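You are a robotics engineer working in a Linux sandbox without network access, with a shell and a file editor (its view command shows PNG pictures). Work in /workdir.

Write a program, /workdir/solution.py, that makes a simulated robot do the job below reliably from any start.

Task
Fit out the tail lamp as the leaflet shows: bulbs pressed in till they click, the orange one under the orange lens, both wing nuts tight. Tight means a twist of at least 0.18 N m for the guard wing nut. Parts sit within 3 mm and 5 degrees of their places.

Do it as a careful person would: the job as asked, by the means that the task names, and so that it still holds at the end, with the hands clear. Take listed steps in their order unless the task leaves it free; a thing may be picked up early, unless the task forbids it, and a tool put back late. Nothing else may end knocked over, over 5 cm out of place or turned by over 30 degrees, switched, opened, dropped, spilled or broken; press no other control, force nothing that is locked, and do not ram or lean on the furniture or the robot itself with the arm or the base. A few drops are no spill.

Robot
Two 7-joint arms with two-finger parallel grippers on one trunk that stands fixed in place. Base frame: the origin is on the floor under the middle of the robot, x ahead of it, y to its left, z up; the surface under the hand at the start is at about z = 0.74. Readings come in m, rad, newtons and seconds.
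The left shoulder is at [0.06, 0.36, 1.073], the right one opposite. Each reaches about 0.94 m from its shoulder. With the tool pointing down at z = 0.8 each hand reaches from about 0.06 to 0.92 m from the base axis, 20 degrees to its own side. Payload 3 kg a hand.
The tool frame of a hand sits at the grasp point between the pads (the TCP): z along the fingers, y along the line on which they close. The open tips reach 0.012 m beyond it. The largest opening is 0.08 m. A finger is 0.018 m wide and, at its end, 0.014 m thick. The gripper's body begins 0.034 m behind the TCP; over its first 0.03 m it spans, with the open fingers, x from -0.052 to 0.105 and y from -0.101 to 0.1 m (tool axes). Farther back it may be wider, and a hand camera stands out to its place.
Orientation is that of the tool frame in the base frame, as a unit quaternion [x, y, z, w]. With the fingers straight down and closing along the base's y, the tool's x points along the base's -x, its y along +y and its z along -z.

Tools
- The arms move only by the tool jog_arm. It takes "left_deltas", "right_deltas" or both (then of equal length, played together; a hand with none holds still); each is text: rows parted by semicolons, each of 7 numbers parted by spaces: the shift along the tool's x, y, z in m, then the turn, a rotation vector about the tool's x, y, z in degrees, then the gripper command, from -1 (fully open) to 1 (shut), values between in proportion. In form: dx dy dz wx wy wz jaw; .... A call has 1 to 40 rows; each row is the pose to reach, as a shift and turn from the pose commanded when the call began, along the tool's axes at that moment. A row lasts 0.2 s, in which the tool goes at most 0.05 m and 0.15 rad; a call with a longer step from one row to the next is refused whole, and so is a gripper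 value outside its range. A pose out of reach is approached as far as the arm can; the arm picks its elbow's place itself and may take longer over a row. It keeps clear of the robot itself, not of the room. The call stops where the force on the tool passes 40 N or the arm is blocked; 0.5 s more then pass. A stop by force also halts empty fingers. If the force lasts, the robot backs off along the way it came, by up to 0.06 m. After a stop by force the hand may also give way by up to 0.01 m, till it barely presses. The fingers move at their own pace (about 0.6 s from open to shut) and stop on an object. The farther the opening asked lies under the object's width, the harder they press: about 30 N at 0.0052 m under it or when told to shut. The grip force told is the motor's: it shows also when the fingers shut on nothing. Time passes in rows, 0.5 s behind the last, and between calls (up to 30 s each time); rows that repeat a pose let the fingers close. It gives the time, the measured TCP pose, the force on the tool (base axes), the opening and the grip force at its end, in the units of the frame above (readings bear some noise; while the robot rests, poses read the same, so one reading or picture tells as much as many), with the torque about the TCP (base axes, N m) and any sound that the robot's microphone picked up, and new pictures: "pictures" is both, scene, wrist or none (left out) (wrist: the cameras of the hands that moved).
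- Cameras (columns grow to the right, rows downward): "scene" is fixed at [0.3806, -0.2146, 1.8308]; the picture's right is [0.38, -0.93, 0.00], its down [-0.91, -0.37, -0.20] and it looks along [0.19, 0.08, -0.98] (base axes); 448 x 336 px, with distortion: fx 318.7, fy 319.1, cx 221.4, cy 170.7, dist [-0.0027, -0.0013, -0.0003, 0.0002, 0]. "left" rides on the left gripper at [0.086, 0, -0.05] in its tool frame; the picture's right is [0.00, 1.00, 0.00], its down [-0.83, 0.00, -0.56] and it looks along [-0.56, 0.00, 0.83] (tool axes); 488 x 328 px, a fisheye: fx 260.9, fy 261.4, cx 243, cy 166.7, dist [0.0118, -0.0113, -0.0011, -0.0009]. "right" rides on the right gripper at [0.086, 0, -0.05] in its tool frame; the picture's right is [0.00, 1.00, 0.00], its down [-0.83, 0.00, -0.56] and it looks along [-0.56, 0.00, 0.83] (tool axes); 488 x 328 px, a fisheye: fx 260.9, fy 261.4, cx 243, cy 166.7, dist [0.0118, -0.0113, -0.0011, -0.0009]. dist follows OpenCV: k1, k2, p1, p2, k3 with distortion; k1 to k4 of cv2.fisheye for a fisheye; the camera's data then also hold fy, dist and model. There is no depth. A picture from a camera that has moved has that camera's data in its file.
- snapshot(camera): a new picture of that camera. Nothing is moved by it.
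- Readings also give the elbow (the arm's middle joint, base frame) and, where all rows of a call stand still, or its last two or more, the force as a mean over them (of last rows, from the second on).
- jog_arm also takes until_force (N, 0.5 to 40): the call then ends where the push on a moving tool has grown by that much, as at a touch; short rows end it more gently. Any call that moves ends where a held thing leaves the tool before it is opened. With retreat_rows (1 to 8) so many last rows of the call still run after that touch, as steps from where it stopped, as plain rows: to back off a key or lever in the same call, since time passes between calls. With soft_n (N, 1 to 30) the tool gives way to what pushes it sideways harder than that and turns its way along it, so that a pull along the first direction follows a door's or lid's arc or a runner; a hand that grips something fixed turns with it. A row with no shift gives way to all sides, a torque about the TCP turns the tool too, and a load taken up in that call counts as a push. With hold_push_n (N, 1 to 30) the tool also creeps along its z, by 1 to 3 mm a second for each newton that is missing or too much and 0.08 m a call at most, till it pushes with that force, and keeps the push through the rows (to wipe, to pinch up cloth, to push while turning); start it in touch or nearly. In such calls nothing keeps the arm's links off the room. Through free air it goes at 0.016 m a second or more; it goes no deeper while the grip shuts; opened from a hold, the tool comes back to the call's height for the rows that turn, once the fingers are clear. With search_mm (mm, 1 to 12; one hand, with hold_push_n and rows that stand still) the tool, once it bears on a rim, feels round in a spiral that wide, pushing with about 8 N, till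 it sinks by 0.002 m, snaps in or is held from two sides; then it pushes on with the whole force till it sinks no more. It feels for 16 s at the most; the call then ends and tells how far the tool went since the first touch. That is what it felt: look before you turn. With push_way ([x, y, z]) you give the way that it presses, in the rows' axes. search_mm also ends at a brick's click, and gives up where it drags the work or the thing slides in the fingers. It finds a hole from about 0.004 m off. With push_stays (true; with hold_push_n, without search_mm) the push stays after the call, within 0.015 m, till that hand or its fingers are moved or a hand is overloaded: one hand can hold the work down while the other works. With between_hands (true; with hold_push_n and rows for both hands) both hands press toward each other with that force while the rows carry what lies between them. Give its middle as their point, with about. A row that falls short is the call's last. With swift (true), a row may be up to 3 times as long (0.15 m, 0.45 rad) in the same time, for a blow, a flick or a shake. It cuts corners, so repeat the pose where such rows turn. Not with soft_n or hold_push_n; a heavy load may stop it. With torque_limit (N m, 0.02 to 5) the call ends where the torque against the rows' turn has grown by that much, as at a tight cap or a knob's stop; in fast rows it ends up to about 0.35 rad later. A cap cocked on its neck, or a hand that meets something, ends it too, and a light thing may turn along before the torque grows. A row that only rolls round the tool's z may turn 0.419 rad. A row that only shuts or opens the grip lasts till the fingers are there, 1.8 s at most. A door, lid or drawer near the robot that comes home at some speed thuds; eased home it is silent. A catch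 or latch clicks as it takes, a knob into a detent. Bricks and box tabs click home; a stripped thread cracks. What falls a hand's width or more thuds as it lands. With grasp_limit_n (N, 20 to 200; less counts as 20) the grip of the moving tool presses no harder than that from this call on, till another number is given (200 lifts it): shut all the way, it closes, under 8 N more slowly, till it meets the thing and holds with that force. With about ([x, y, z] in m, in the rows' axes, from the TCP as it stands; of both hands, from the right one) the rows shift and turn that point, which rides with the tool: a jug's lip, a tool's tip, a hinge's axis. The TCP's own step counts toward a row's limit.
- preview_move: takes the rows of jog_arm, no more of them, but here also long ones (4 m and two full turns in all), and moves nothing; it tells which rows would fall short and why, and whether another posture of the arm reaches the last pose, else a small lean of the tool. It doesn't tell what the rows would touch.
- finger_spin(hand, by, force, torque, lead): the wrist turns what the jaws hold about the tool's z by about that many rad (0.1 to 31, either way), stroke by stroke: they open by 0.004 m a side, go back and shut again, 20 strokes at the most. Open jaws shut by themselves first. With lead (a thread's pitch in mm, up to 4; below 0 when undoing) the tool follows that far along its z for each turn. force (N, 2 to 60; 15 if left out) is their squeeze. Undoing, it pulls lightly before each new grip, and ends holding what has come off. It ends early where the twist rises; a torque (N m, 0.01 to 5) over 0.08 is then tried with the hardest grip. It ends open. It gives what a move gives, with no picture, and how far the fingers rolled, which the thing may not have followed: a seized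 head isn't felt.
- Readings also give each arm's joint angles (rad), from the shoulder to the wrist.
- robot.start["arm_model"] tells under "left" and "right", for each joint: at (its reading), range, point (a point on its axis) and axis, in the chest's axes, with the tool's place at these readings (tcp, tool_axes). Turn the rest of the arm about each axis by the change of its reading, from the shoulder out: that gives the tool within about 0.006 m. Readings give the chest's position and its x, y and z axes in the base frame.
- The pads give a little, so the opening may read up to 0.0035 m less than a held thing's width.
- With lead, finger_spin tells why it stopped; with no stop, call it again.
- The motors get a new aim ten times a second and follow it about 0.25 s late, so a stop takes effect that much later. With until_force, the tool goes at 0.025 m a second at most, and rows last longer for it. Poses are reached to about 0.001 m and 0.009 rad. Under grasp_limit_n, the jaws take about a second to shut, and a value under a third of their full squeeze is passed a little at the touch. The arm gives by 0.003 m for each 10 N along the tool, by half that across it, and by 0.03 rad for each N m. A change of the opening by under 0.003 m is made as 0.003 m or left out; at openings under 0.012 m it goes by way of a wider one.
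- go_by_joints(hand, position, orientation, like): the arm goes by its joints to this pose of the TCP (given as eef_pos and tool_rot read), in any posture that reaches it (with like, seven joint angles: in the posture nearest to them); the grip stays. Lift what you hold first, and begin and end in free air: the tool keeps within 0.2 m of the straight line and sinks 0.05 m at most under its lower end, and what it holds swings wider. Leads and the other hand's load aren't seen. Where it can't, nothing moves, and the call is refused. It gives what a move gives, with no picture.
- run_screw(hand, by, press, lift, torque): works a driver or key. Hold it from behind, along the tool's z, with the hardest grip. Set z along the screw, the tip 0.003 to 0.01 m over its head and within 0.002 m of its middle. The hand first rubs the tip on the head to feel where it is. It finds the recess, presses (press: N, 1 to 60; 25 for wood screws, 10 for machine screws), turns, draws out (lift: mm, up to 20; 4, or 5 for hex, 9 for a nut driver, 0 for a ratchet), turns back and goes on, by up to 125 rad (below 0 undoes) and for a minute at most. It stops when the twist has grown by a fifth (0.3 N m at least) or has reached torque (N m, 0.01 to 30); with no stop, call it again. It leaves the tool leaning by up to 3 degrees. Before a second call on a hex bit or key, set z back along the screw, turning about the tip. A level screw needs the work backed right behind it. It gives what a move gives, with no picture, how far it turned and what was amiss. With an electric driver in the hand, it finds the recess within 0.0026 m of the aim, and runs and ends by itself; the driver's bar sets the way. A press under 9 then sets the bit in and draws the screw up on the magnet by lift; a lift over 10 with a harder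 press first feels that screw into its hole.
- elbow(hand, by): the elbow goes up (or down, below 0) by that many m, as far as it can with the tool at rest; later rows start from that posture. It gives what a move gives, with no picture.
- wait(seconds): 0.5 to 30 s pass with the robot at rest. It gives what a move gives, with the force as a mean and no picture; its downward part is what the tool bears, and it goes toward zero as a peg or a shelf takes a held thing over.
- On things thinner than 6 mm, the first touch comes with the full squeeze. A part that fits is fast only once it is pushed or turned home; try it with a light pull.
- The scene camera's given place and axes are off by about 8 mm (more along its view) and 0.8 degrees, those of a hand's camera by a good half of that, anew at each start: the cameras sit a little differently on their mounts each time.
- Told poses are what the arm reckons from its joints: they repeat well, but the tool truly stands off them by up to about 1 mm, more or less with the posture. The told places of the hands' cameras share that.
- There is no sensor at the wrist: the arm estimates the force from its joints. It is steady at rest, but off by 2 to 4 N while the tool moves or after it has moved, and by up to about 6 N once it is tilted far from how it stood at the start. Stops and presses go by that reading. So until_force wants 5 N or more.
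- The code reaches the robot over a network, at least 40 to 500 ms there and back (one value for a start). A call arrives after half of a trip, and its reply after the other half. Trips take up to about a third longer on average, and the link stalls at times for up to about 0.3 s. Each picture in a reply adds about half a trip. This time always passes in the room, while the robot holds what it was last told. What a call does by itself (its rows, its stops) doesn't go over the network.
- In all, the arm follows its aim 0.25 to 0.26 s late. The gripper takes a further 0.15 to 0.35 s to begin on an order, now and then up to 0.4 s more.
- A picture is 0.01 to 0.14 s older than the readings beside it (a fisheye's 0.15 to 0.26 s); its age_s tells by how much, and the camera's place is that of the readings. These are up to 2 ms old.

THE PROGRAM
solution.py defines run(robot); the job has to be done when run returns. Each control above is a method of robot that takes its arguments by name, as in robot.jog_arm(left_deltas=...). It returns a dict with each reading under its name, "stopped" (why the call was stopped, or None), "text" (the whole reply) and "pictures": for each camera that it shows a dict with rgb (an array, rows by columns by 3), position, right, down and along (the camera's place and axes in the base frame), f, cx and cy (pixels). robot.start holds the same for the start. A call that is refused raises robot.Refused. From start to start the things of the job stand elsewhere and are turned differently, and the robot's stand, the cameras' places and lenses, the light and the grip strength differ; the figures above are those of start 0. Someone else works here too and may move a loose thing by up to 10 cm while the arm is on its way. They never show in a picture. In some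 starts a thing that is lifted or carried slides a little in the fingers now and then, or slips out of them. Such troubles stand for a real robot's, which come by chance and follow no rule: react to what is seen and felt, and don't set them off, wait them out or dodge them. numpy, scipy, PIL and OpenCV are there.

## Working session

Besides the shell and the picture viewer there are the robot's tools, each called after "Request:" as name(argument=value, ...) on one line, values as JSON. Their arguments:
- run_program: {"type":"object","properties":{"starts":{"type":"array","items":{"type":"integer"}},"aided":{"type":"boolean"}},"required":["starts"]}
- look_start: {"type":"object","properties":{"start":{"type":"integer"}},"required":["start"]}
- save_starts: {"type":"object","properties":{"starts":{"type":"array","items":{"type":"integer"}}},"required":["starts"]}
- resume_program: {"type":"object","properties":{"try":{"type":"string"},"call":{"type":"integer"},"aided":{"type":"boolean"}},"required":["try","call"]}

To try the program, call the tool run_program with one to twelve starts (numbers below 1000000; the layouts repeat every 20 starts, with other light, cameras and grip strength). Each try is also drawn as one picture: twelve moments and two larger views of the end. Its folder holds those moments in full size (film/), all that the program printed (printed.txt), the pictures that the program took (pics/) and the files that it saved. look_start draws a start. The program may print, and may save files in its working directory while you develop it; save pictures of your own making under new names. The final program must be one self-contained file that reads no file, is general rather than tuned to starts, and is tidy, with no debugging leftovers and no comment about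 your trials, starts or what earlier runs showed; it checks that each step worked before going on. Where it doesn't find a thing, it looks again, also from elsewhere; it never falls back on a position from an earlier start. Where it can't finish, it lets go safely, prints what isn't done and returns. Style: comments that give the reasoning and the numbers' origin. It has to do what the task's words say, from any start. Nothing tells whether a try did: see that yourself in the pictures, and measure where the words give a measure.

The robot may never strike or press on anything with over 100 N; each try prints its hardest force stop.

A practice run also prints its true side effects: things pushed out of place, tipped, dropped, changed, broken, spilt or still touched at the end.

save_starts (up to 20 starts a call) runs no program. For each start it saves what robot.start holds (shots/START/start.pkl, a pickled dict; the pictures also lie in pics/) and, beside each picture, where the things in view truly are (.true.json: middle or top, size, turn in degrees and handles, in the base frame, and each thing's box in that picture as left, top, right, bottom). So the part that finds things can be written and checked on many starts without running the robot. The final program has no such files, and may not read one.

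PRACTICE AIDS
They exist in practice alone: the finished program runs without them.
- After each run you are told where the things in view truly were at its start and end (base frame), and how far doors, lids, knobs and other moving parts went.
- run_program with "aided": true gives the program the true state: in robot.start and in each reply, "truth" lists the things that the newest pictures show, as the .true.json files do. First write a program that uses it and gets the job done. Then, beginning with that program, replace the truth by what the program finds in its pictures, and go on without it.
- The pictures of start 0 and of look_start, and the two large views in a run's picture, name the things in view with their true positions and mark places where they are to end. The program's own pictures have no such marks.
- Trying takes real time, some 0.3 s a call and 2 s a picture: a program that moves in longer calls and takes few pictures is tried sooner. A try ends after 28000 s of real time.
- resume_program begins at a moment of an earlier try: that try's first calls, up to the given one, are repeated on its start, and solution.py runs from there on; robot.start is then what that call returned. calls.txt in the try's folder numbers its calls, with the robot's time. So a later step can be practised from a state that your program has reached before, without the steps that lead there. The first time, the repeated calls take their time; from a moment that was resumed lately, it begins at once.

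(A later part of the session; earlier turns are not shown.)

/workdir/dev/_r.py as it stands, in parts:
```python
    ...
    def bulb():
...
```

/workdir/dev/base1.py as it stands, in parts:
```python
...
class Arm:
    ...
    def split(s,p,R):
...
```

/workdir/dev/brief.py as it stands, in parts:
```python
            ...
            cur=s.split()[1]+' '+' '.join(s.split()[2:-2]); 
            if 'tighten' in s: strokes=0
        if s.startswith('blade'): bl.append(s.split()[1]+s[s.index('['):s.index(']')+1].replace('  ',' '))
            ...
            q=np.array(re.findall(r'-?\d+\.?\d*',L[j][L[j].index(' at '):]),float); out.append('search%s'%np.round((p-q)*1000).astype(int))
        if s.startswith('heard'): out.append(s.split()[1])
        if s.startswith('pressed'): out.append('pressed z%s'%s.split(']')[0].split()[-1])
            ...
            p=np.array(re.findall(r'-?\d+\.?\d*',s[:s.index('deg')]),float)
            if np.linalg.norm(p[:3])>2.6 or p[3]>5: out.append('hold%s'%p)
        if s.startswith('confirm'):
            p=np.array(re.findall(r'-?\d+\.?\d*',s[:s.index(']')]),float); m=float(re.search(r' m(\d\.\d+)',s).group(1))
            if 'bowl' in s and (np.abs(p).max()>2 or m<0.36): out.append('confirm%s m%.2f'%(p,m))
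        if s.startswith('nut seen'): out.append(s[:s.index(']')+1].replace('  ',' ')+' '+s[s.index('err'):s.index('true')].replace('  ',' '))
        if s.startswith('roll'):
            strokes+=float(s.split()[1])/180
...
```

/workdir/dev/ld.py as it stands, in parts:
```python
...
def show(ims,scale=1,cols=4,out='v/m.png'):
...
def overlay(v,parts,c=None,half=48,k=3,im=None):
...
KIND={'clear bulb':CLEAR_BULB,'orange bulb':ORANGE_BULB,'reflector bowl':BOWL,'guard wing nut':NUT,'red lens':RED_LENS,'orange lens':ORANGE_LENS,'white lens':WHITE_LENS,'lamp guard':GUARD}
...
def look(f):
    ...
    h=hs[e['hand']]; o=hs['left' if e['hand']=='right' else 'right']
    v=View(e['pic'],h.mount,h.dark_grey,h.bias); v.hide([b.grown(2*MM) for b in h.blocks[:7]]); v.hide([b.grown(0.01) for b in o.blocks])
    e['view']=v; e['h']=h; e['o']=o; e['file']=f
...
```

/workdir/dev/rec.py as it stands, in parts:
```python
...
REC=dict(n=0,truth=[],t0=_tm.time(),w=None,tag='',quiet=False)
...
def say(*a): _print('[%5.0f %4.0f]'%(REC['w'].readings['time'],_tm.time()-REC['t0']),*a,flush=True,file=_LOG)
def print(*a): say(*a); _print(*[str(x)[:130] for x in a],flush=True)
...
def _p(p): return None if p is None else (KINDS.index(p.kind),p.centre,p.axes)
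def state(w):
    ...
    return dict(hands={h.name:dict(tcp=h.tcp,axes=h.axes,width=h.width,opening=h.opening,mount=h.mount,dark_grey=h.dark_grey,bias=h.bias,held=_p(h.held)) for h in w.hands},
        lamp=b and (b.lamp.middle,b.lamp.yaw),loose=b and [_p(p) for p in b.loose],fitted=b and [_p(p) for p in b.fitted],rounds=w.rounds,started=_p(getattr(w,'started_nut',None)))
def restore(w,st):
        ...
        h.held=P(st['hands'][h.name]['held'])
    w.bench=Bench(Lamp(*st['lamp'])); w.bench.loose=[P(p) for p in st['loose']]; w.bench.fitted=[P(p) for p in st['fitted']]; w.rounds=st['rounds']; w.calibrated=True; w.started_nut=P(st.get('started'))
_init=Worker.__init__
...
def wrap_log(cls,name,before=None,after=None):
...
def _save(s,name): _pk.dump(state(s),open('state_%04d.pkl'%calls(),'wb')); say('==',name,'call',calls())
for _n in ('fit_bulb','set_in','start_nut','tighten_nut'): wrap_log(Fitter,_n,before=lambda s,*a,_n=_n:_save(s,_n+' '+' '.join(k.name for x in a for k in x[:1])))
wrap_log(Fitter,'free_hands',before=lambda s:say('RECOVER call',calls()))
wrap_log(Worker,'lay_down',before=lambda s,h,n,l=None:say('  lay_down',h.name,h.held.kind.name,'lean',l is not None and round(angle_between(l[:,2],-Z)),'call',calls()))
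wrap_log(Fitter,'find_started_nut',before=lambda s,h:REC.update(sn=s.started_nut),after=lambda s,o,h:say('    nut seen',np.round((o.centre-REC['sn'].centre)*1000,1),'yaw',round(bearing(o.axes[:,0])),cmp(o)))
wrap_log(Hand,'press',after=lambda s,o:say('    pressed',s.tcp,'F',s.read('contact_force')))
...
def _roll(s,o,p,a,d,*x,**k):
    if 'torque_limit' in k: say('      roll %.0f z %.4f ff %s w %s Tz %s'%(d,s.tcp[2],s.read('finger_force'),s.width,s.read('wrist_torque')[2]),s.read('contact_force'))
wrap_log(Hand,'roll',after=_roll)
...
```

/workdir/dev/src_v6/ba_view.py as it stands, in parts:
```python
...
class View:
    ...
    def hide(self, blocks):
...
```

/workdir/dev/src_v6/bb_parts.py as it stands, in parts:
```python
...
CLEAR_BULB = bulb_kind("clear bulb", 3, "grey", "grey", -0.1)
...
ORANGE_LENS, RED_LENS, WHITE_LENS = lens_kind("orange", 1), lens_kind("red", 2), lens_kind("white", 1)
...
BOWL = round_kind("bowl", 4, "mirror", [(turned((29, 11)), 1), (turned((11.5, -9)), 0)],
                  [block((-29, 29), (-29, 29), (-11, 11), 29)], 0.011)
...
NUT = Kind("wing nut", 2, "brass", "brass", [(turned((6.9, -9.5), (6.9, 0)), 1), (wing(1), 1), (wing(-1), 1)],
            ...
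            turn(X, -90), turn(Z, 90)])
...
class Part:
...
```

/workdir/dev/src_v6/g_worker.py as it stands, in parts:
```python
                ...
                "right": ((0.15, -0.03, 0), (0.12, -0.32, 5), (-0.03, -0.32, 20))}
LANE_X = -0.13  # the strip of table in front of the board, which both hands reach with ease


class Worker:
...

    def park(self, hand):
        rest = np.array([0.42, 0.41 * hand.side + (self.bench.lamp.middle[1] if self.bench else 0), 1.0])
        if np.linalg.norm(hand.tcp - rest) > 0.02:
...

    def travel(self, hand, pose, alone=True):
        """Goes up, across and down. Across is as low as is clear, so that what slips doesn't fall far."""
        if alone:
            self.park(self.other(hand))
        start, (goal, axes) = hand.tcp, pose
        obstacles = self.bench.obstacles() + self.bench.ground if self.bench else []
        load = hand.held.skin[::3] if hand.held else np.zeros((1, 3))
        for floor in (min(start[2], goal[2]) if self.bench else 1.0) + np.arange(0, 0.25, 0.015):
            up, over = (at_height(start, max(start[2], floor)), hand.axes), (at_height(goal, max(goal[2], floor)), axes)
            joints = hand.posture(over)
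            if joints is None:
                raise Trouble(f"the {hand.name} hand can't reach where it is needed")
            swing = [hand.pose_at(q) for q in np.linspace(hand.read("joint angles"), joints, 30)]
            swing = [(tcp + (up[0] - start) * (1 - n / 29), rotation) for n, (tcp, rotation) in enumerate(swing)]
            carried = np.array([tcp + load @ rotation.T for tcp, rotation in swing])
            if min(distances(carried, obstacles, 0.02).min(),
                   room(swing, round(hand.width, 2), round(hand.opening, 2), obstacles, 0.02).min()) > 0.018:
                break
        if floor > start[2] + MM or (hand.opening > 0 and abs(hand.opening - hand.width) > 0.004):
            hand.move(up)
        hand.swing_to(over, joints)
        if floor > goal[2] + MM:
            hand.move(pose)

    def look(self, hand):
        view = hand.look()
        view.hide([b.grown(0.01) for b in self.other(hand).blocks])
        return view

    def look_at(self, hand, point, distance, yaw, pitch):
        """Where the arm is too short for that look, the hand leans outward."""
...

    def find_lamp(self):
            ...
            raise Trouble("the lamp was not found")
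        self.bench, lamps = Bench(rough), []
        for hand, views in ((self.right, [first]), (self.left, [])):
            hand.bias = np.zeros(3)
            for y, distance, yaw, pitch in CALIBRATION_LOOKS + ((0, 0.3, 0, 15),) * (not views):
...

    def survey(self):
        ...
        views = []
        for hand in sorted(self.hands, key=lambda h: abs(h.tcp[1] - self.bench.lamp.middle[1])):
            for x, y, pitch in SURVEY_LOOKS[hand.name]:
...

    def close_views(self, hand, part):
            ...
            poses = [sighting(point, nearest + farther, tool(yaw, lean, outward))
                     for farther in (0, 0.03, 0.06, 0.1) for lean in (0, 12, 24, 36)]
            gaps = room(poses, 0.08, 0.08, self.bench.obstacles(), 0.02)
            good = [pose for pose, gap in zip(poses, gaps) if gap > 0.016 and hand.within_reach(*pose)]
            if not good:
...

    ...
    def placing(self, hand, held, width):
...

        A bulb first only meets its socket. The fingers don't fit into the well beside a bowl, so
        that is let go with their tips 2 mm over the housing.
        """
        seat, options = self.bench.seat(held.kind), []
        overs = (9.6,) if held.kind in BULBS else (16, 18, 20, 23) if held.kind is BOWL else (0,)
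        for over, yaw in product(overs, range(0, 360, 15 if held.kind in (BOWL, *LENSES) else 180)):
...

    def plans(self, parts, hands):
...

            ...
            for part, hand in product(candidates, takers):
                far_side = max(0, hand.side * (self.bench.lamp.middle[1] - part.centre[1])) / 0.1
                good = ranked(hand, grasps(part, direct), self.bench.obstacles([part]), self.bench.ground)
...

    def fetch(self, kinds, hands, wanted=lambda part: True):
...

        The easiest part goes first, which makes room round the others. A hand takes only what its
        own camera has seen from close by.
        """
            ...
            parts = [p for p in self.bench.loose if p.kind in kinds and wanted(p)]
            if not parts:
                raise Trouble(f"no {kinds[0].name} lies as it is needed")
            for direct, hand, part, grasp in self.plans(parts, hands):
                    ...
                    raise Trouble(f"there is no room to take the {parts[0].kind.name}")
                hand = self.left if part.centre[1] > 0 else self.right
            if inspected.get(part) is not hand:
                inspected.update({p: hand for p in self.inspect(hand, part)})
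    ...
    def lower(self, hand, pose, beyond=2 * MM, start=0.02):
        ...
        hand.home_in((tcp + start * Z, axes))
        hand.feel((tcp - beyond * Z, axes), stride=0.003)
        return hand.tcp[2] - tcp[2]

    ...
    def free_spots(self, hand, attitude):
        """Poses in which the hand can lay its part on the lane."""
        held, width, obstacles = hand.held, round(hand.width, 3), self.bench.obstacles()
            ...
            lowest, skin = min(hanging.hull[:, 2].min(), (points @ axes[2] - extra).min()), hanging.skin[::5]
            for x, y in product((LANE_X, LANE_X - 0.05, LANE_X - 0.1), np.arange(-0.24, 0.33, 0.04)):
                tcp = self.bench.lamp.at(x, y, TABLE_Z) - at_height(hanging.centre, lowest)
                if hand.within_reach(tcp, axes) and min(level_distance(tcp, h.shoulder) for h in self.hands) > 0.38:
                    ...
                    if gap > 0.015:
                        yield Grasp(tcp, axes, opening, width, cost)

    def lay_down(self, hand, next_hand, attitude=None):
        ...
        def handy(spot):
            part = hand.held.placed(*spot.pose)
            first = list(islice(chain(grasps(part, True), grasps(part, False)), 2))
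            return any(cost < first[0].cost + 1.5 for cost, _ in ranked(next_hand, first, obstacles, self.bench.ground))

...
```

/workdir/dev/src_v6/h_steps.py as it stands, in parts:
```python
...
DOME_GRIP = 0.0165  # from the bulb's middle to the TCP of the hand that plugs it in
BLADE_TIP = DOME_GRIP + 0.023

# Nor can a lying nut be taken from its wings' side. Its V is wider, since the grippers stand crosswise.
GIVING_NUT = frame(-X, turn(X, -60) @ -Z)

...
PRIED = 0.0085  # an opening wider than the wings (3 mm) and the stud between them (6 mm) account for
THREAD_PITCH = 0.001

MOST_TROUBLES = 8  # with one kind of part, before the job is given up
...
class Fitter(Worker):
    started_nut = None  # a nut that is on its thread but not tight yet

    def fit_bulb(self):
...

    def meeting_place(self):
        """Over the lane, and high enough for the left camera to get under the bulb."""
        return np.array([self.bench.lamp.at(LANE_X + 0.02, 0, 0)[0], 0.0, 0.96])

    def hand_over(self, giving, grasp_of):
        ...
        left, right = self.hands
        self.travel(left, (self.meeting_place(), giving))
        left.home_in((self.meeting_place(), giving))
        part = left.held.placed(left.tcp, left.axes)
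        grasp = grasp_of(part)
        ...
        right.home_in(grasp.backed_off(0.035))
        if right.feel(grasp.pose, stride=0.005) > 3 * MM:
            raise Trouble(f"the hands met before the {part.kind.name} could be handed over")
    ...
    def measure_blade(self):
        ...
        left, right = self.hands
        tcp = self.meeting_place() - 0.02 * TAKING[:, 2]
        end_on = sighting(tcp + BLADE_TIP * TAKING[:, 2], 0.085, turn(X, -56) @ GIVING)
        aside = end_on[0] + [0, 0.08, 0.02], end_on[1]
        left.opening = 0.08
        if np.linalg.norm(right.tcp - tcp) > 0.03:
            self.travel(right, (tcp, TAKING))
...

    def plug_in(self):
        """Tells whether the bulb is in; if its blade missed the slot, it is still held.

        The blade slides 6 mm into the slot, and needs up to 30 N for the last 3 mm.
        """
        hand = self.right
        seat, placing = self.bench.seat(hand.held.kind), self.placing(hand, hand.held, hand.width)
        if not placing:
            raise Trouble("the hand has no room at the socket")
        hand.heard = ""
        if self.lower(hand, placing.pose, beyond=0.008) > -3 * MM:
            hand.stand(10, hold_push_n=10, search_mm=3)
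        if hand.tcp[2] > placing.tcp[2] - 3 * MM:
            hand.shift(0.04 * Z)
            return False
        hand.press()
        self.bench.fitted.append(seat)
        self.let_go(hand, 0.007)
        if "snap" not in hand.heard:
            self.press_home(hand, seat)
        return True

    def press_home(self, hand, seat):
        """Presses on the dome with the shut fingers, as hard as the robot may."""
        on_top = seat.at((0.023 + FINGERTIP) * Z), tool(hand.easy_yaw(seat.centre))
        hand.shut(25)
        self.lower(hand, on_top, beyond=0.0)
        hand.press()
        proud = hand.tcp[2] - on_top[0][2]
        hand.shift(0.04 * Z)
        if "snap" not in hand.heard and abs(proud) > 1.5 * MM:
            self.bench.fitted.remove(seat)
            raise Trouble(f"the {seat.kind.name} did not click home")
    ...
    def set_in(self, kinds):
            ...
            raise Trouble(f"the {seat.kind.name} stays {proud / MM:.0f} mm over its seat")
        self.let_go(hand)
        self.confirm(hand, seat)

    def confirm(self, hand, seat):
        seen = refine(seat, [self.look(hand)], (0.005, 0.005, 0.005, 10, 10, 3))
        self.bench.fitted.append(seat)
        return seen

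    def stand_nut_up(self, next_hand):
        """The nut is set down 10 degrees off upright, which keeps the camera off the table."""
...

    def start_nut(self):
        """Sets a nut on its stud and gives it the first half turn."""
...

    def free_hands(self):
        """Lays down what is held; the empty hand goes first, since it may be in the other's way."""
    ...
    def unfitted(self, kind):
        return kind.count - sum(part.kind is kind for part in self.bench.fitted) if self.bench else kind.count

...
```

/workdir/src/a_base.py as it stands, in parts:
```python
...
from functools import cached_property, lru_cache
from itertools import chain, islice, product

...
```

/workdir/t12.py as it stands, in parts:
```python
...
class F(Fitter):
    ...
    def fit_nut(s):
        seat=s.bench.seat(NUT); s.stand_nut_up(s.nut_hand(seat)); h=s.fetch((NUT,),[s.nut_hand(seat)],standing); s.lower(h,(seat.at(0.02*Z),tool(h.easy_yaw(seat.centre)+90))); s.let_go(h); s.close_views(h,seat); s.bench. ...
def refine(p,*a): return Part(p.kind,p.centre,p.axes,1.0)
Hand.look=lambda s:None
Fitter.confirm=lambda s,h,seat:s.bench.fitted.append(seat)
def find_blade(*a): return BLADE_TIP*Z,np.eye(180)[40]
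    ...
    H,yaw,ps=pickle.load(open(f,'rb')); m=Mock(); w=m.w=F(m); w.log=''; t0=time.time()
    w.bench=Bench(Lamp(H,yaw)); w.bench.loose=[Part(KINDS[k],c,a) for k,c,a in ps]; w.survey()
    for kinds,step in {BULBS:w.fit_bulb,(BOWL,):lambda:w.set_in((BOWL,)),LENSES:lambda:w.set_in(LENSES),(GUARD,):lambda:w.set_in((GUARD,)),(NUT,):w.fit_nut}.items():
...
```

```bash
cd /workdir && cat > e.py <<'EOF'
exec(open('dev/sub.py').read())
sub('/workdir/dev/ld.py',"v.hide([b.grown(2*MM) for b in h.blocks[:7]]); v.hide([b.grown(0.01) for b in o.blocks])","v=v.without([b.grown(2*MM) for b in h.blocks[:7]]+[b.grown(0.01) for b in o.blocks])")
sub('/workdir/dev/ld.py',"s.st=st\n","s.st=st; s.midline=0\n")
sub('/workdir/dev/rec.py',"w.calibrated=True;","w.calibrated=True; w.left.midline=w.right.midline=w.bench.lamp.middle[1];")
f='g_worker.py'
sub(f,'''LANE_X = -0.13  # the strip of table in front of the board, which both hands reach with ease
''','''# Where parts are laid down: behind the lamp, or on the lane in front of the board, which both hands reach with ease.
LANE_X = -0.13
SPOT_XS = (0.125, LANE_X, LANE_X - 0.05, LANE_X - 0.1)
''')
sub(f,'''0.41 * hand.side + (self.bench.lamp.middle[1] if self.bench else 0), 1.0])''','''hand.midline + 0.41 * hand.side, 1.0])''')
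s=open('src/'+f).read(); a=s.index('    def travel('); b=s.index('    def look_at(')
s=s[:a]+'''    def travel(self, hand, pose, alone=True):
        """Goes up, across and down. Across is off the wall, and as low as is clear, so that what slips doesn't fall far."""
        if alone:
            self.park(self.other(hand))
        goal, axes = pose
        ends = [self.bench.off_wall(point) if self.bench else point for point in (hand.tcp, goal)]
        obstacles = self.bench.obstacles() + self.bench.ground if self.bench else []
        load = hand.held.skin[::3] if hand.held else np.zeros((1, 3))
        for floor in (min(hand.tcp[2], goal[2]) if self.bench else 1.0) + np.arange(0, 0.25, 0.015):
            up, over = (at_height(point, max(point[2], floor)) for point in ends)
            joints = hand.posture((over, axes))
            if joints is None:
                raise Trouble(f"the {hand.name} hand can't reach where it is needed")
            swing = [hand.pose_at(q) for q in np.linspace(hand.read("joint angles"), joints, 30)]
            swing = [(tcp + (up - hand.tcp) * (1 - n / 29), rotation) for n, (tcp, rotation) in enumerate(swing)]
            carried = np.array([tcp + load @ rotation.T for tcp, rotation in swing])
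            if min(distances(carried, obstacles, 0.02).min(),
                   room(swing, round(hand.width, 2), round(hand.opening, 2), obstacles, 0.02).min()) > 0.018:
                break
        if np.linalg.norm(up - hand.tcp) > MM or (hand.opening > 0 and abs(hand.opening - hand.width) > 0.004):
            hand.move((up, hand.axes))
        hand.swing_to((over, axes), joints)
        if np.linalg.norm(over - goal) > MM:
            hand.move((at_height(goal, over[2]), axes), pose)

    def look(self, hand):
        return hand.look().without([b.grown(0.01) for b in self.other(hand).blocks])

'''+s[b:]
open('src/'+f,'w').write(s)
sub(f,'''        self.bench, lamps = Bench(rough), []
''','''        self.bench, lamps = Bench(rough), []
        self.left.midline = self.right.midline = rough.middle[1]
''')
sub(f,'''abs(h.tcp[1] - self.bench.lamp.middle[1])''','''abs(h.tcp[1] - h.midline)''')
sub(f,'''                     for farther in (0, 0.03, 0.06, 0.1) for lean in (0, 12, 24, 36)]
''','''                     for farther in (0, 0.03, 0.06, 0.1) for lean in (0, 12, 24, 36)]
            poses = [(self.bench.off_wall(tcp), axes) for tcp, axes in poses]
''')
sub(f,'''        that is let go with their tips 2 mm over the housing.''','''        that is let go with their tips 2 mm over the housing, when it is round its bulb already.''')
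sub(f,'(16, 18, 20, 23) if','(22, 24, 26, 29) if')
sub(f,'''hand.side * (self.bench.lamp.middle[1] - part.centre[1])) / 0.1''','''hand.side * (hand.midline - part.centre[1])) / 0.1''')
sub(f,'''        The easiest part goes first, which makes room round the others. A hand takes only what its
        own camera has seen from close by.''','''        What has fallen on the lamp goes first, and else the easiest part, which makes room round the
        others. A hand takes only what its own camera has seen from close by.''')
sub(f,'''            if not parts:
                raise''','''            parts = list(filter(self.bench.on_lamp, parts)) or parts
            if not parts:
                raise''')
sub(f,'''                hand = self.left if part.centre[1] > 0 else self.right
''','''                hand = self.nearer_hand(part)
''')
sub(f,'''    def park(self''','''    def nearer_hand(self, part):
        return self.left if part.centre[1] > self.left.midline else self.right

    def park(self''')
sub(f,'''        hand.feel((tcp - beyond * Z, axes), stride=0.003)
''','''        hand.feel((tcp - beyond * Z, axes), slowly=beyond + 4 * MM)
''')
sub(f,'''        """Poses in which the hand can lay its part on the lane."""''','''        """Poses in which the hand can lay its part down. What falls may bounce 0.15 m, so the table's edge costs."""''')
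sub(f,'''product((LANE_X, LANE_X - 0.05, LANE_X - 0.1), np.arange(-0.24, 0.33, 0.04)):
                tcp = self.bench.lamp.at(x, y, TABLE_Z) - at_height(hanging.centre, lowest)''','''product(SPOT_XS, np.arange(-0.24, 0.33, 0.04)):
                tcp = self.bench.lamp.at(x, y, BOARD_Z if x > 0 else TABLE_Z) - at_height(hanging.centre, lowest)''')
sub(f,'''                        yield Grasp(tcp, axes, opening, width, cost)''','''                        yield Grasp(tcp, axes, opening, width, cost + 15 * max(-x, 0))''')

f='h_steps.py'
sub(f,'''BLADE_TIP = DOME_GRIP + 0.023
''','''BLADE_TIP = DOME_GRIP + 0.023
# Where the blade is tried, in mm along the tool's x and y. The slot takes it from 0.9 mm off.
BLADE_TRIES = ((0, 0), (1.3, 0), (-1.3, 0), (0, 1.3), (0, -1.3), (2.6, 0), (-2.6, 0))
''')
sub(f,'''    started_nut = None  # a nut that is on its thread but not tight yet
''','''    slack_nut = None  # a nut that is on its stud but not tight yet
''')
sub(f,'''    def meeting_place(self):
        """Over the lane, and high enough for the left camera to get under the bulb."""
        return np.array([self.bench.lamp.at(LANE_X + 0.02, 0, 0)[0], 0.0, 0.96])
''','''    def meeting_place(self, height):
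        """Over the lane, and no higher than the hands need."""
        return np.array([self.bench.lamp.at(LANE_X + 0.02, 0, 0)[0], 0.0, TABLE_Z + height])
''')
sub(f,'''        self.travel(left, (self.meeting_place(), giving))
        left.home_in((self.meeting_place(), giving))
''','''        offer = self.meeting_place(0.11), giving
        self.travel(left, offer)
        left.home_in(offer)
        self.check_hold(left)
''')
sub(f,'right.feel(grasp.pose, stride=0.005)','right.feel(grasp.pose)')
sub(f,'''        tcp = self.meeting_place() - 0.02 * TAKING[:, 2]
''','''        tcp = self.meeting_place(0.16) - 0.02 * TAKING[:, 2]  # with room for the left camera under the bulb
''')
sub(f,'''        if np.linalg.norm(right.tcp - tcp) > 0.03:''','''        if level_distance(right.tcp, tcp) > 0.03:''')
s=open('src/'+f).read(); a=s.index('    def plug_in('); b=s.index('    def press_home(')
s=s[:a]+'''    def plug_in(self):
        """Tells whether the bulb is in; if its blade missed the slot, it is still held.

        The blade slides 6 mm into the slot, and needs up to 30 N for the last 3 mm. A first touch beside
        the slot gauges the socket's top. Between tries the bulb is lifted, since rubbing would tip it.
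        """
        hand = self.right
        seat, placing = self.bench.seat(hand.held.kind), self.placing(hand, hand.held, hand.width)
        if not placing:
            raise Trouble("the hand has no room at the socket")
        tcp, axes = placing.pose
        proud = self.lower(hand, (tcp + 0.0045 * seat.axes[:, 1], axes), beyond=4 * MM)
        if proud > 0.009:
            raise Trouble(f"the bulb met something {proud / MM:.0f} mm over its socket")
        for x, y in BLADE_TRIES:
            aim = at_height(tcp + axes @ [x, y, 0] * MM, tcp[2] + proud)
            hand.move((at_height(hand.tcp, aim[2] + 3 * MM), axes), (aim + 3 * MM * Z, axes))
            hand.home_in((aim + 3 * MM * Z, axes))
            if hand.feel((aim - 0.007 * Z, axes), slowly=0.009) < 2.5 * MM:
                break
        else:
            hand.shift(0.04 * Z)
            return False
        hand.heard = ""
        hand.press()
        self.bench.fitted.append(seat)
        self.let_go(hand, 0.007)
        if "snap" not in hand.heard:
            self.press_home(hand, seat)
        return True

'''+s[b:]
a=s.index('    def confirm('); b=s.index('    def stand_nut_up(')
s=s[:a]+s[b:]
a=s.index('    def start_nut('); b=s.index('    def free_hands(')
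s=s[:a]+'''    def set_nut_on(self):
        """Sets a nut on its stud, with the fingers to either side of the lamp's axis and so clear of the lens."""
        seat = self.bench.seat(NUT)
        hand = self.nearer_hand(seat)
        if not any(part.kind is NUT and standing(part) for part in self.bench.loose):
            self.stand_nut_up(hand)
        self.fetch((NUT,), [hand], standing)
        axes = tool(self.bench.lamp.yaw - 90 * hand.side)
        tcp = seat.at(0.0145 * Z) - axes @ hand.held.centre  # with the nut's base on the stud's tip
        self.lower(hand, (tcp, axes), beyond=0.013, start=0.01)
        for _ in range(3):
            if tcp[2] - hand.tcp[2] < 0.005:
                hand.stand(3, hold_push_n=6, search_mm=2.5)
        if tcp[2] - hand.tcp[2] < 0.005:  # it slides 8.5 mm down the stud before its thread meets
            raise Trouble("the wing nut did not go onto its stud")
        self.slack_nut = Part(NUT, seat.at(THREAD_LENGTH * Z), hand.axes @ hand.held.axes)
        self.bench.fitted.append(self.slack_nut)
        self.let_go(hand, 0.006)

    def find_slack_nut(self, hand):
        """Looks where the nut sits on its stud and how its wings stand. Its height shows to 1.5 mm."""
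        nut, views = self.slack_nut, self.close_views(hand, self.slack_nut)
        guesses = [Part(NUT, at_height(nut.centre, SEATS[NUT][1] + rise), turn(Z, yaw))
                   for rise, yaw in product((0.001, 0.005), range(0, 180, 30))]
        seen = max((refine(guess, views, (0.003, 0.003, 0.004, 2, 2, 30)) for guess in guesses), key=lambda p: p.match)
        if seen.filled(views) < -0.7:
            self.bench.fitted.remove(nut)
            self.slack_nut = None
        if seen.match < GOOD_MATCH:
            raise Trouble("the wing nut was not seen on its stud")
        nut.centre, nut.axes = at_height(seen.centre, nut.centre[2]), seen.axes
        return seen

    def turn_nut_down(self, hand, nut):
        """Turns the nut by its wings, half a turn to a stroke, till it resists. The first strokes press, to start the thread.

        The wrist's torque reading is too rough to tell that, but the grip can: the wings pry the
        fingers apart with a lever of at least their width, 18 mm, which at 20 N takes 0.36 N m.
        Some 30 degrees later the whole lamp would turn, so near the guard the strokes go in such steps.
        """
        seat_z, wings, last = SEATS[NUT][1], bearing(nut.axes[:, 0]), hand.easy_yaw(nut.centre) - 100
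        hand.opening = NUT_OPENING
        self.travel(hand, (nut.centre + (NUT_GRIP + 0.012) * Z, tool(last + 90)))
        for stroke in range(20):
            point, yaw = nut.centre + NUT_GRIP * Z, last + 45 + (wings - last - 45) % 180
            hand.roll(point + 0.012 * Z, hand.axes, hand.lean_and_yaw(point, hand.axes)[1] - yaw)
            if hand.feel((point, tool(yaw)), force=10) > 3 * MM:
                raise Trouble("the fingers did not get down beside the nut's wings")
            hand.shut(20)
            if not 1.5 * MM < hand.width < PRIED:
                raise Trouble(f"the grip on the nut's wings reads {hand.width / MM:.1f} mm")
            steps = int(np.ceil((yaw - last) / 27)) if nut.centre[2] - seat_z < 1.8 * MM else 1
            options = dict(swing=15, hold_push_n=5) if stroke < 2 and steps == 1 else dict(torque_limit=0.9)
            for _ in range(steps):
                hand.roll(hand.tcp, hand.axes, (yaw - last) / steps, **options)
                if hand.width > PRIED:
                    return self.let_go(hand)
            wings = hand.lean_and_yaw(point, hand.axes)[1]
            nut.centre[2] = max(nut.centre[2] - (yaw - wings) / 360 * THREAD_PITCH, seat_z)
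            hand.open(NUT_OPENING)
        raise Trouble("the wing nut does not get tight")

    def fit_nut(self):
        if not self.slack_nut:
            self.set_nut_on()
        hand = self.nearer_hand(self.slack_nut)
        self.find_slack_nut(hand)
        self.turn_nut_down(hand, self.slack_nut)
        if self.find_slack_nut(hand).centre[2] > SEATS[NUT][1] + 2.5 * MM:
            raise Trouble("the wing nut binds before it is down")
        self.slack_nut = None

'''+s[b:]
open('src/'+f,'w').write(s)
sub(f,'THREAD_PITCH = 0.001\n','THREAD_PITCH, THREAD_LENGTH = 0.001, 0.006\n')
sub(f,'''        self.let_go(hand)
        self.confirm(hand, seat)
''','''        self.let_go(hand)
        views = [self.look(hand)]
        if not (bowl_shows(seat, views) if seat.kind is BOWL else seat.filled(views) > 0):
            raise Trouble(f"the {seat.kind.name} is not seen in its seat")
        self.bench.fitted.append(seat)
''')
sub(f,'''        return kind.count - sum(part.kind is kind for part in self.bench.fitted) if self.bench else kind.count''',
'''        fitted = self.bench.fitted if self.bench else []
        return kind.count - sum(part.kind is kind and part is not self.slack_nut for part in fitted)''')
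# recorder
f='/workdir/dev/rec.py'
s=open(f).read()
s=s.replace("started=_p(getattr(w,'started_nut',None))","slack=w.slack_nut is not None").replace("w.started_nut=P(st.get('started'))","w.slack_nut=w.bench.fitted[-1] if st.get('slack') else None")
s=s.replace("'start_nut','tighten_nut'): wrap_log(Fitter,_n,before=lambda s,*a,_n=_n:_save(s,_n+' '+' '.join(k.name for x in a for k in x[:1])))","'set_nut_on','turn_nut_down'): wrap_log(Fitter,_n,before=lambda s,*a,_n=_n:_save(s,_n+' '+(a[0][0].name if _n=='set_in' else '')))")
s=s.replace("wrap_log(Fitter,'find_started_nut',before=lambda s,h:REC.update(sn=s.started_nut),after=lambda s,o,h:say('    nut seen',np.round((o.centre-REC['sn'].centre)*1000,1)","wrap_log(Fitter,'find_slack_nut',before=lambda s,h:REC.update(sn=s.slack_nut.centre.copy()),after=lambda s,o,h:say('    nut seen',np.round((o.centre-REC['sn'])*1000,1)")
s='\n'.join(l for l in s.split('\n') if "'confirm'" not in l)
s=s.replace("if 'torque_limit' in k: say","if 'torque_limit' in k or 'hold_push_n' in k: say")
s+='''wrap_log(Hand,'feel',after=lambda s,o,p,*a,**k:k.get('slowly')==0.009 and say('    peck short %.1f'%(o*1000),np.round((s.tcp-p[0])[:2]*1000,1),'F',s.read('contact_force')))
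'''
open(f,'w').write(s)
f='/workdir/dev/brief.py'
s=open(f).read()
s=s.replace("'tighten' in s","'turn_nut' in s").replace("        if s.startswith('heard')","        if s.startswith('peck'): out.append('peck'+s.split()[2])\n        if s.startswith('heard')")
s=s.replace("out.append('hold%s'%p)","out.append('hold%s%s'%(p,s[s.index('err')+3:s.index('true')].replace('  ',' ') if 'err' in s else ''))")
s=s.replace("s[s.index('err'):s.index('true')].replace('  ',' '))\n        if s.startswith('roll')","(s[s.index('err'):s.index('true')].replace('  ',' ') if 'err' in s else ''))\n        if s.startswith('roll')")
open(f,'w').write(s)
# mock
s=open('t12.py').read()
s=s.replace("s.nut_hand(","s.nearer_hand(").replace("tool(h.easy_yaw(seat.centre)+90)","tool(-90*h.side)").replace("Fitter.confirm=lambda s,h,seat:s.bench.fitted.append(seat)","def bowl_shows(*a): return True\nPart.filled=lambda s,v:1").replace("w.bench=Bench(Lamp(H,yaw));","w.bench=Bench(Lamp(H,yaw)); w.left.midline=w.right.midline=H[1];")
open('t12.py','w').write(s)
EOF
python3 e.py && dev/build.sh && (python3 t12.py 2 3 4 6 7 9 10 11 > v/a.txt 2>&1 & python3 t12.py 16 17 18 19 1 5 12 15 > v/b.txt 2>&1; wait; cat v/a.txt v/b.txt | cut -c1-420 | uniq -w 30 | head -50)
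```

```text
1753 solution.py
   ! posture right [  30.   22.    0.  133.  109.   48. -146.] [ 0.492 -0.011  0.854]
10 31s 416 calls  clear/l19,0>(-0.13,0.32 t124 1.0s) clear/l18,12>(-0.13,0.24 t90 0.8s) orang/l45,0>(-0.13,0.24 t90 1.2s) | | | guard/r16,13>(0.12,-0.24 t0 0.1s) guard/r14,0 | wing /l17,9>(-0.13,0.16 t10 1.4s) wing /l14,0 wing /l17,9>(0.12,-0.20 t10 1.2s) wing /r14,0 |
11 21s 373 calls  | | | guard/r16,13>(0.12,-0.24 t0 0.2s) guard/r14,0 | wing /l17,9>(-0.13,0.16 t10 1.4s) wing /l14,0 wing /l17,9>(0.12,-0.20 t10 1.1s) wing /r14,0 |
   ! posture right [  32.   17.    0.  140.  113.   48. -151.] [ 0.443 -0.011  0.854]
   ! posture right [  33.   15.    0.  141.  112.   48. -149.] [ 0.443 -0.011  0.869]
2 25s 377 calls  clear/l19,0>(-0.13,0.16 t90 0.9s) | | | guard/l14,0 | wing /l17,9>(-0.18,-0.04 t10 1.6s) wing /l14,0 wing /l17,0>(0.13,-0.20 t10 1.0s) wing /r14,0 |
3 22s 361 calls  | | | guard/r14,0 | wing /l17,9>(-0.13,0.16 t10 1.4s) wing /l14,0 wing /l17,0>(0.12,-0.20 t10 1.1s) wing /r14,0 |
4 22s 363 calls  | | | guard/r14,0 | wing /l17,9>(0.13,0.16 t10 0.9s) wing /l14,0 wing /l17,0>(0.13,0.16 t10 0.9s) wing /r14,0 |
6 25s 388 calls  orang/l19,0>(-0.13,0.32 t90 1.0s) | | | guard/l16,16>(-0.18,0.00 t0 0.4s) guard/l14,0 | wing /l17,9>(-0.13,0.16 t10 1.5s) wing /l14,0 wing /l17,0>(0.12,-0.20 t10 1.1s) wing /r14,0 |
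7 26s 391 calls  | | | guard/l16,16>(-0.18,0.00 t0 0.4s) guard/l14,0 | wing /l17,9>(-0.13,0.16 t10 1.5s) wing /l14,0 wing /l20,0>(0.13,0.20 t90 1.0s) wing /l17,9>(0.12,-0.20 t10 1.0s) wing /r14,0 |
9 46s 470 calls  clear/l19,0>(-0.13,0.24 t90 0.8s) clear/l45,0>(-0.13,0.32 t90 1.0s) | | | guard/r16,10>(0.12,-0.20 t0 0.2s) guard/r14,0 | wing /l20,0>(0.13,0.20 t90 1.0s) wing /l17,9>(-0.13,0.16 t10 1.1s) wing /l14,0 wing /l20,0>(0.13,0.16 t73 1.0s) wing /l20,8>(0.13,0.16 t73 1.0s) wing /l20,8>(0.13,0.16 t73 1.0s) wing /l20,8>(0.13,0.16 t73 0.9s) wing /l20,8>(0.13,0.16 t73 1.0s) wing /l20,8>(0.13,0.16 t73 1.0s) wing
1 24s 375 calls  | | | guard/r16,10>(0.13,-0.20 t0 0.2s) guard/r14,0 | wing /l17,9>(-0.13,0.16 t10 1.2s) wing /l14,0 wing /l17,9>(0.13,-0.20 t10 1.2s) wing /r14,0 |
12 25s 400 calls  orang/l19,0>(-0.13,0.24 t68 1.0s) clear/l19,0>(-0.13,0.28 t122 1.1s) | | | guard/r16,25>(0.13,-0.24 t0 0.2s) guard/r14,0 | wing /l17,9>(-0.13,0.16 t10 1.1s) wing /l14,0 wing /l17,18>(0.13,-0.20 t10 1.1s) wing /r14,0 |
   ! posture right [  32.   18.    0.  140.  112.   49. -151.] [ 0.443 -0.011  0.854]
15 35s 429 calls  clear/l19,12>(0.13,0.28 t124 0.8s) orang/l18,0>(-0.13,0.24 t90 0.8s) clear/l18,12>(-0.13,0.28 t90 0.8s) clear/l18,0>(-0.13,0.24 t90 0.9s) | | | guard/r14,0 | wing /l17,9>(-0.13,0.16 t10 1.4s) wing /l14,0 wing /l20,0>(0.13,0.20 t90 0.8s) wing /l17,9>(0.12,-0.20 t10 1.1s) wing /r14,0 |
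   ! posture left [  -3.   16.   22.  156.   45.    7. -206.] [0.426 0.252 0.78 ]
   ! posture left [  -8.   22.   26.  155.   43.    3. -206.] [0.426 0.252 0.759]
   ! posture left [   2.   12.   16.  157.   45.   11. -206.] [0.425 0.26  0.798]
   ! posture right [ -15.   22.   13.  152.   38.   -4. -206.] [ 0.475 -0.42   0.768]
16 31s 424 calls  clear/l18,12>(-0.13,0.28 t90 0.7s) orang/l45,0>(-0.13,0.20 t90 0.8s) clear/l18,12>(-0.13,0.24 t90 0.7s) | | | guard/r14,0 | wing /l20,8>(0.12,0.20 t90 0.8s) wing /l17,9>(-0.13,0.16 t10 1.4s) wing /l14,0 wing /l20,0>(0.12,0.16 t90 0.9s) wing /l17,9>(0.13,-0.20 t10 1.0s) wing /r14,0 |
17 30s 391 calls  clear/l19,0>(-0.13,0.32 t90 1.0s) orang/l19,0>(-0.13,0.32 t90 0.9s) clear/l18,12>(-0.13,0.32 t90 0.9s) | | | guard/r16,34>(-0.13,0.12 t0 0.3s) guard/l16,13>(-0.13,0.20 t0 0.2s) guard/l14,0 | wing /l17,9>(-0.13,0.16 t10 1.2s) wing /l14,0 TROUBLE there is no room to take the wing nut |
18 25s 377 calls  clear/l18,12>(-0.13,0.24 t90 0.8s) | | | guard/r14,0 | wing /l17,9>(-0.13,0.16 t10 1.3s) wing /l14,0 wing /l17,9>(0.12,-0.20 t10 1.1s) wing /r14,0 |
19 21s 370 calls  orang/l18,0>(-0.13,0.24 t90 0.8s) | | | guard/r14,0 | wing /l17,9>(0.12,0.16 t10 0.9s) wing /l14,0 wing /l17,9>(0.13,-0.20 t10 1.2s) wing /r14,0 |
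5 30s 442 calls  clear/l19,0>(-0.13,0.32 t90 1.0s) clear/l19,0>(-0.13,0.32 t90 1.0s) orang/l18,12>(-0.13,0.24 t90 0.9s) | | | guard/r16,34>(-0.13,0.12 t0 0.3s) guard/l16,13>(-0.13,0.20 t0 0.2s) guard/l14,0 | wing /l17,9>(-0.13,0.16 t10 1.3s) wing /l14,0 wing /l20,24>(0.12,0.20 t90 0.8s) wing /l17,9>(0.13,-0.20 t10 1.1s) wing /r14,0 |
```

```bash
cd /workdir && cat > e.py <<'EOF'
exec(open('dev/sub.py').read())
sub('g_worker.py','''            first = list(islice(chain(grasps(part, True), grasps(part, False)), 2))
''','''            first = sorted(list(grasps(part, True)) or grasps(part, False), key=lambda grasp: grasp.cost)[:2]
''')
sub('a_base.py','chain, islice, product','chain, product')
EOF
python3 e.py && (python3 t12.py 6 17 > v/a.txt 2>&1 & python3 t12.py 5 12 > v/b.txt 2>&1; wait; cat v/a.txt v/b.txt | cut -c1-420 | uniq -w 30 | head -50)
cat > t29.py <<'EOF'
exec(open('dev/ld.py').read())
from t27 import surveys
# on-lamp search: true finds and false ones
for run,idx in (('030_start5',[-1]),('030_start14',[-1]),('030_start15',[-1]),('028_start37',[2,-1]),('028_start36',[3,8,-1]),('028_start29',[0,-1]),('028_start33',[0])):
    S=surveys(run)
    for i in idx:
        es=[look(f) for f in S[i]]; b=es[0]['bench']; vs=[e['view'] for e in es]
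        tr=[t for e in es for t in e['truth']]
        old={k:k.count for k in KINDS}
        for k in KINDS:
            if b.free_seats(k): k.count+=1   # pretend one more of each kind is missing
        nf=len(b.fitted); t0=time.time(); b.update(vs,b.lamp.at(0,0,0),0.6)
        for k in KINDS: k.count=old[k]
        out=[]
        for p in [p for p in b.loose if b.on_lamp(p)]+b.fitted[nf:]:
            ts=[t for t in tr if KIND.get(t['name']) is p.kind and np.linalg.norm(p.centre-t['centre'])<0.008]
            out.append('%s%s z%.3f t%.0f m%.2f %s'%('FIT ' if p in b.fitted else '',p.kind.name,p.centre[2],p.tilt,p.match,'ok t%.0f'%ts[0]['tilt'] if ts else 'FALSE'))
        false=[p.kind.name for p in b.loose if not b.on_lamp(p) and not any(KIND.get(t['name']) is p.kind and np.linalg.norm(p.centre-t['centre'])<0.012 for t in tr)]
        print(run,i,'%.0fs'%(time.time()-t0),out,'false on bench',false)
EOF
python3 t29.py
```

```text
17 29s 379 calls  clear/l19,0>(-0.13,0.32 t90 1.0s) orang/l19,0>(-0.13,0.32 t90 1.0s) clear/l18,12>(-0.13,0.32 t90 0.9s) | | | guard/r16,34>(-0.18,0.12 t0 0.3s) guard/l14,0 | wing /l17,9>(-0.13,0.16 t10 1.2s) wing /l14,0 TROUBLE there is no room to take the wing nut |
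6 24s 388 calls  orang/l19,0>(-0.13,0.32 t90 0.9s) | | | guard/l16,16>(-0.18,0.00 t0 0.4s) guard/l14,0 | wing /l17,9>(-0.13,0.16 t10 1.4s) wing /l14,0 wing /l17,0>(0.12,-0.20 t10 1.0s) wing /r14,0 |
12 23s 400 calls  orang/l19,0>(-0.13,0.24 t68 0.9s) clear/l19,0>(-0.13,0.28 t122 1.0s) | | | guard/r16,25>(0.13,-0.24 t0 0.2s) guard/r14,0 | wing /l17,9>(-0.13,0.16 t10 1.0s) wing /l14,0 wing /l17,18>(0.13,-0.20 t10 1.0s) wing /r14,0 |
5 28s 430 calls  clear/l19,0>(-0.13,0.32 t90 1.0s) clear/l19,0>(-0.13,0.32 t90 1.0s) orang/l18,12>(-0.13,0.24 t90 0.8s) | | | guard/r16,34>(-0.18,0.12 t0 0.3s) guard/l14,0 | wing /l17,9>(-0.13,0.16 t10 1.2s) wing /l14,0 wing /l20,24>(0.12,0.20 t90 0.7s) wing /l17,9>(0.13,-0.20 t10 1.1s) wing /r14,0 |
030_start5 -1 8s ['red lens z0.806 t8 m0.92 ok t0', 'FIT bowl z0.773 t0 m0.00 ok t0'] false on bench []
030_start14 -1 7s ['white lens z0.805 t8 m0.79 ok t10', 'FIT bowl z0.773 t0 m0.00 ok t0'] false on bench []
030_start15 -1 7s ['white lens z0.804 t13 m0.82 ok t0', 'FIT bowl z0.773 t0 m0.00 ok t0'] false on bench []
028_start37 2 5s [] false on bench []
028_start37 -1 6s [] false on bench []
028_start36 3 7s [] false on bench ['white lens']
028_start36 8 7s ['bowl z0.814 t29 m0.50 ok t33', 'clear bulb z0.800 t100 m0.60 FALSE', 'clear bulb z0.800 t90 m0.65 FALSE'] false on bench ['wing nut']
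028_start36 -1 8s [] false on bench ['white lens']
028_start29 0 7s [] false on bench []
028_start29 -1 2s [] false on bench []
028_start33 0 7s [] false on bench ['white lens']
```

```bash
cd /workdir && cat > t30.py <<'EOF'
exec(open('dev/ld.py').read())
from t27 import surveys
ims=[]
for run,i,k in (('028_start36',3,WHITE_LENS),('028_start36',-1,WHITE_LENS),('028_start33',0,WHITE_LENS),('028_start36',8,NUT),('028_start36',8,CLEAR_BULB)):
    S=surveys(run); es=[look(f) for f in S[i]]; b=es[0]['bench']; vs=[e['view'] for e in es]; tr=[t for e in es for t in e['truth']]
    k.count+=1; b.update(vs,b.lamp.at(0,0,0),0.6); k.count-=1
    for p in b.loose:
        if not any(KIND.get(t['name']) is p.kind and np.linalg.norm(p.centre-t['centre'])<0.008 for t in tr):
            print(run,i,p.kind.name,p.centre-b.lamp.at(0,0,0),'t%.0f m%.2f f%.2f'%(p.tilt,p.match,p.filled(vs))); ims+=[overlay(v,[p],p.centre,40,2) for v in best_views(p,vs)]
show(ims,1,8)
EOF
python3 t30.py
```

```text
028_start36 3 white lens [ 0.121 -0.343  0.77 ] t29 m0.52 f0.16
028_start36 -1 white lens [0.115 0.066 0.777] t22 m0.61 f0.57
028_start33 0 orange lens [ 0.107 -0.047  0.775] t18 m0.88 f0.67
028_start33 0 white lens [ 0.12  -0.383  0.768] t31 m0.53 f0.09
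028_start33 0 wing nut [0.186 0.349 0.765] t98 m0.92 f0.31
028_start36 8 orange lens [ 0.109 -0.046  0.774] t15 m0.89 f0.71
028_start36 8 wing nut [0.224 0.283 0.771] t90 m0.86 f0.23
028_start36 8 clear bulb [-0.    -0.052  0.8  ] t100 m0.60 f0.00
028_start36 8 orange lens [ 0.109 -0.046  0.774] t15 m0.89 f0.71
028_start36 8 wing nut [0.224 0.283 0.771] t90 m0.86 f0.23
028_start36 8 clear bulb [-0.    -0.052  0.8  ] t100 m0.60 f0.00
028_start36 8 clear bulb [-0.004  0.026  0.8  ] t90 m0.65 f0.00
```

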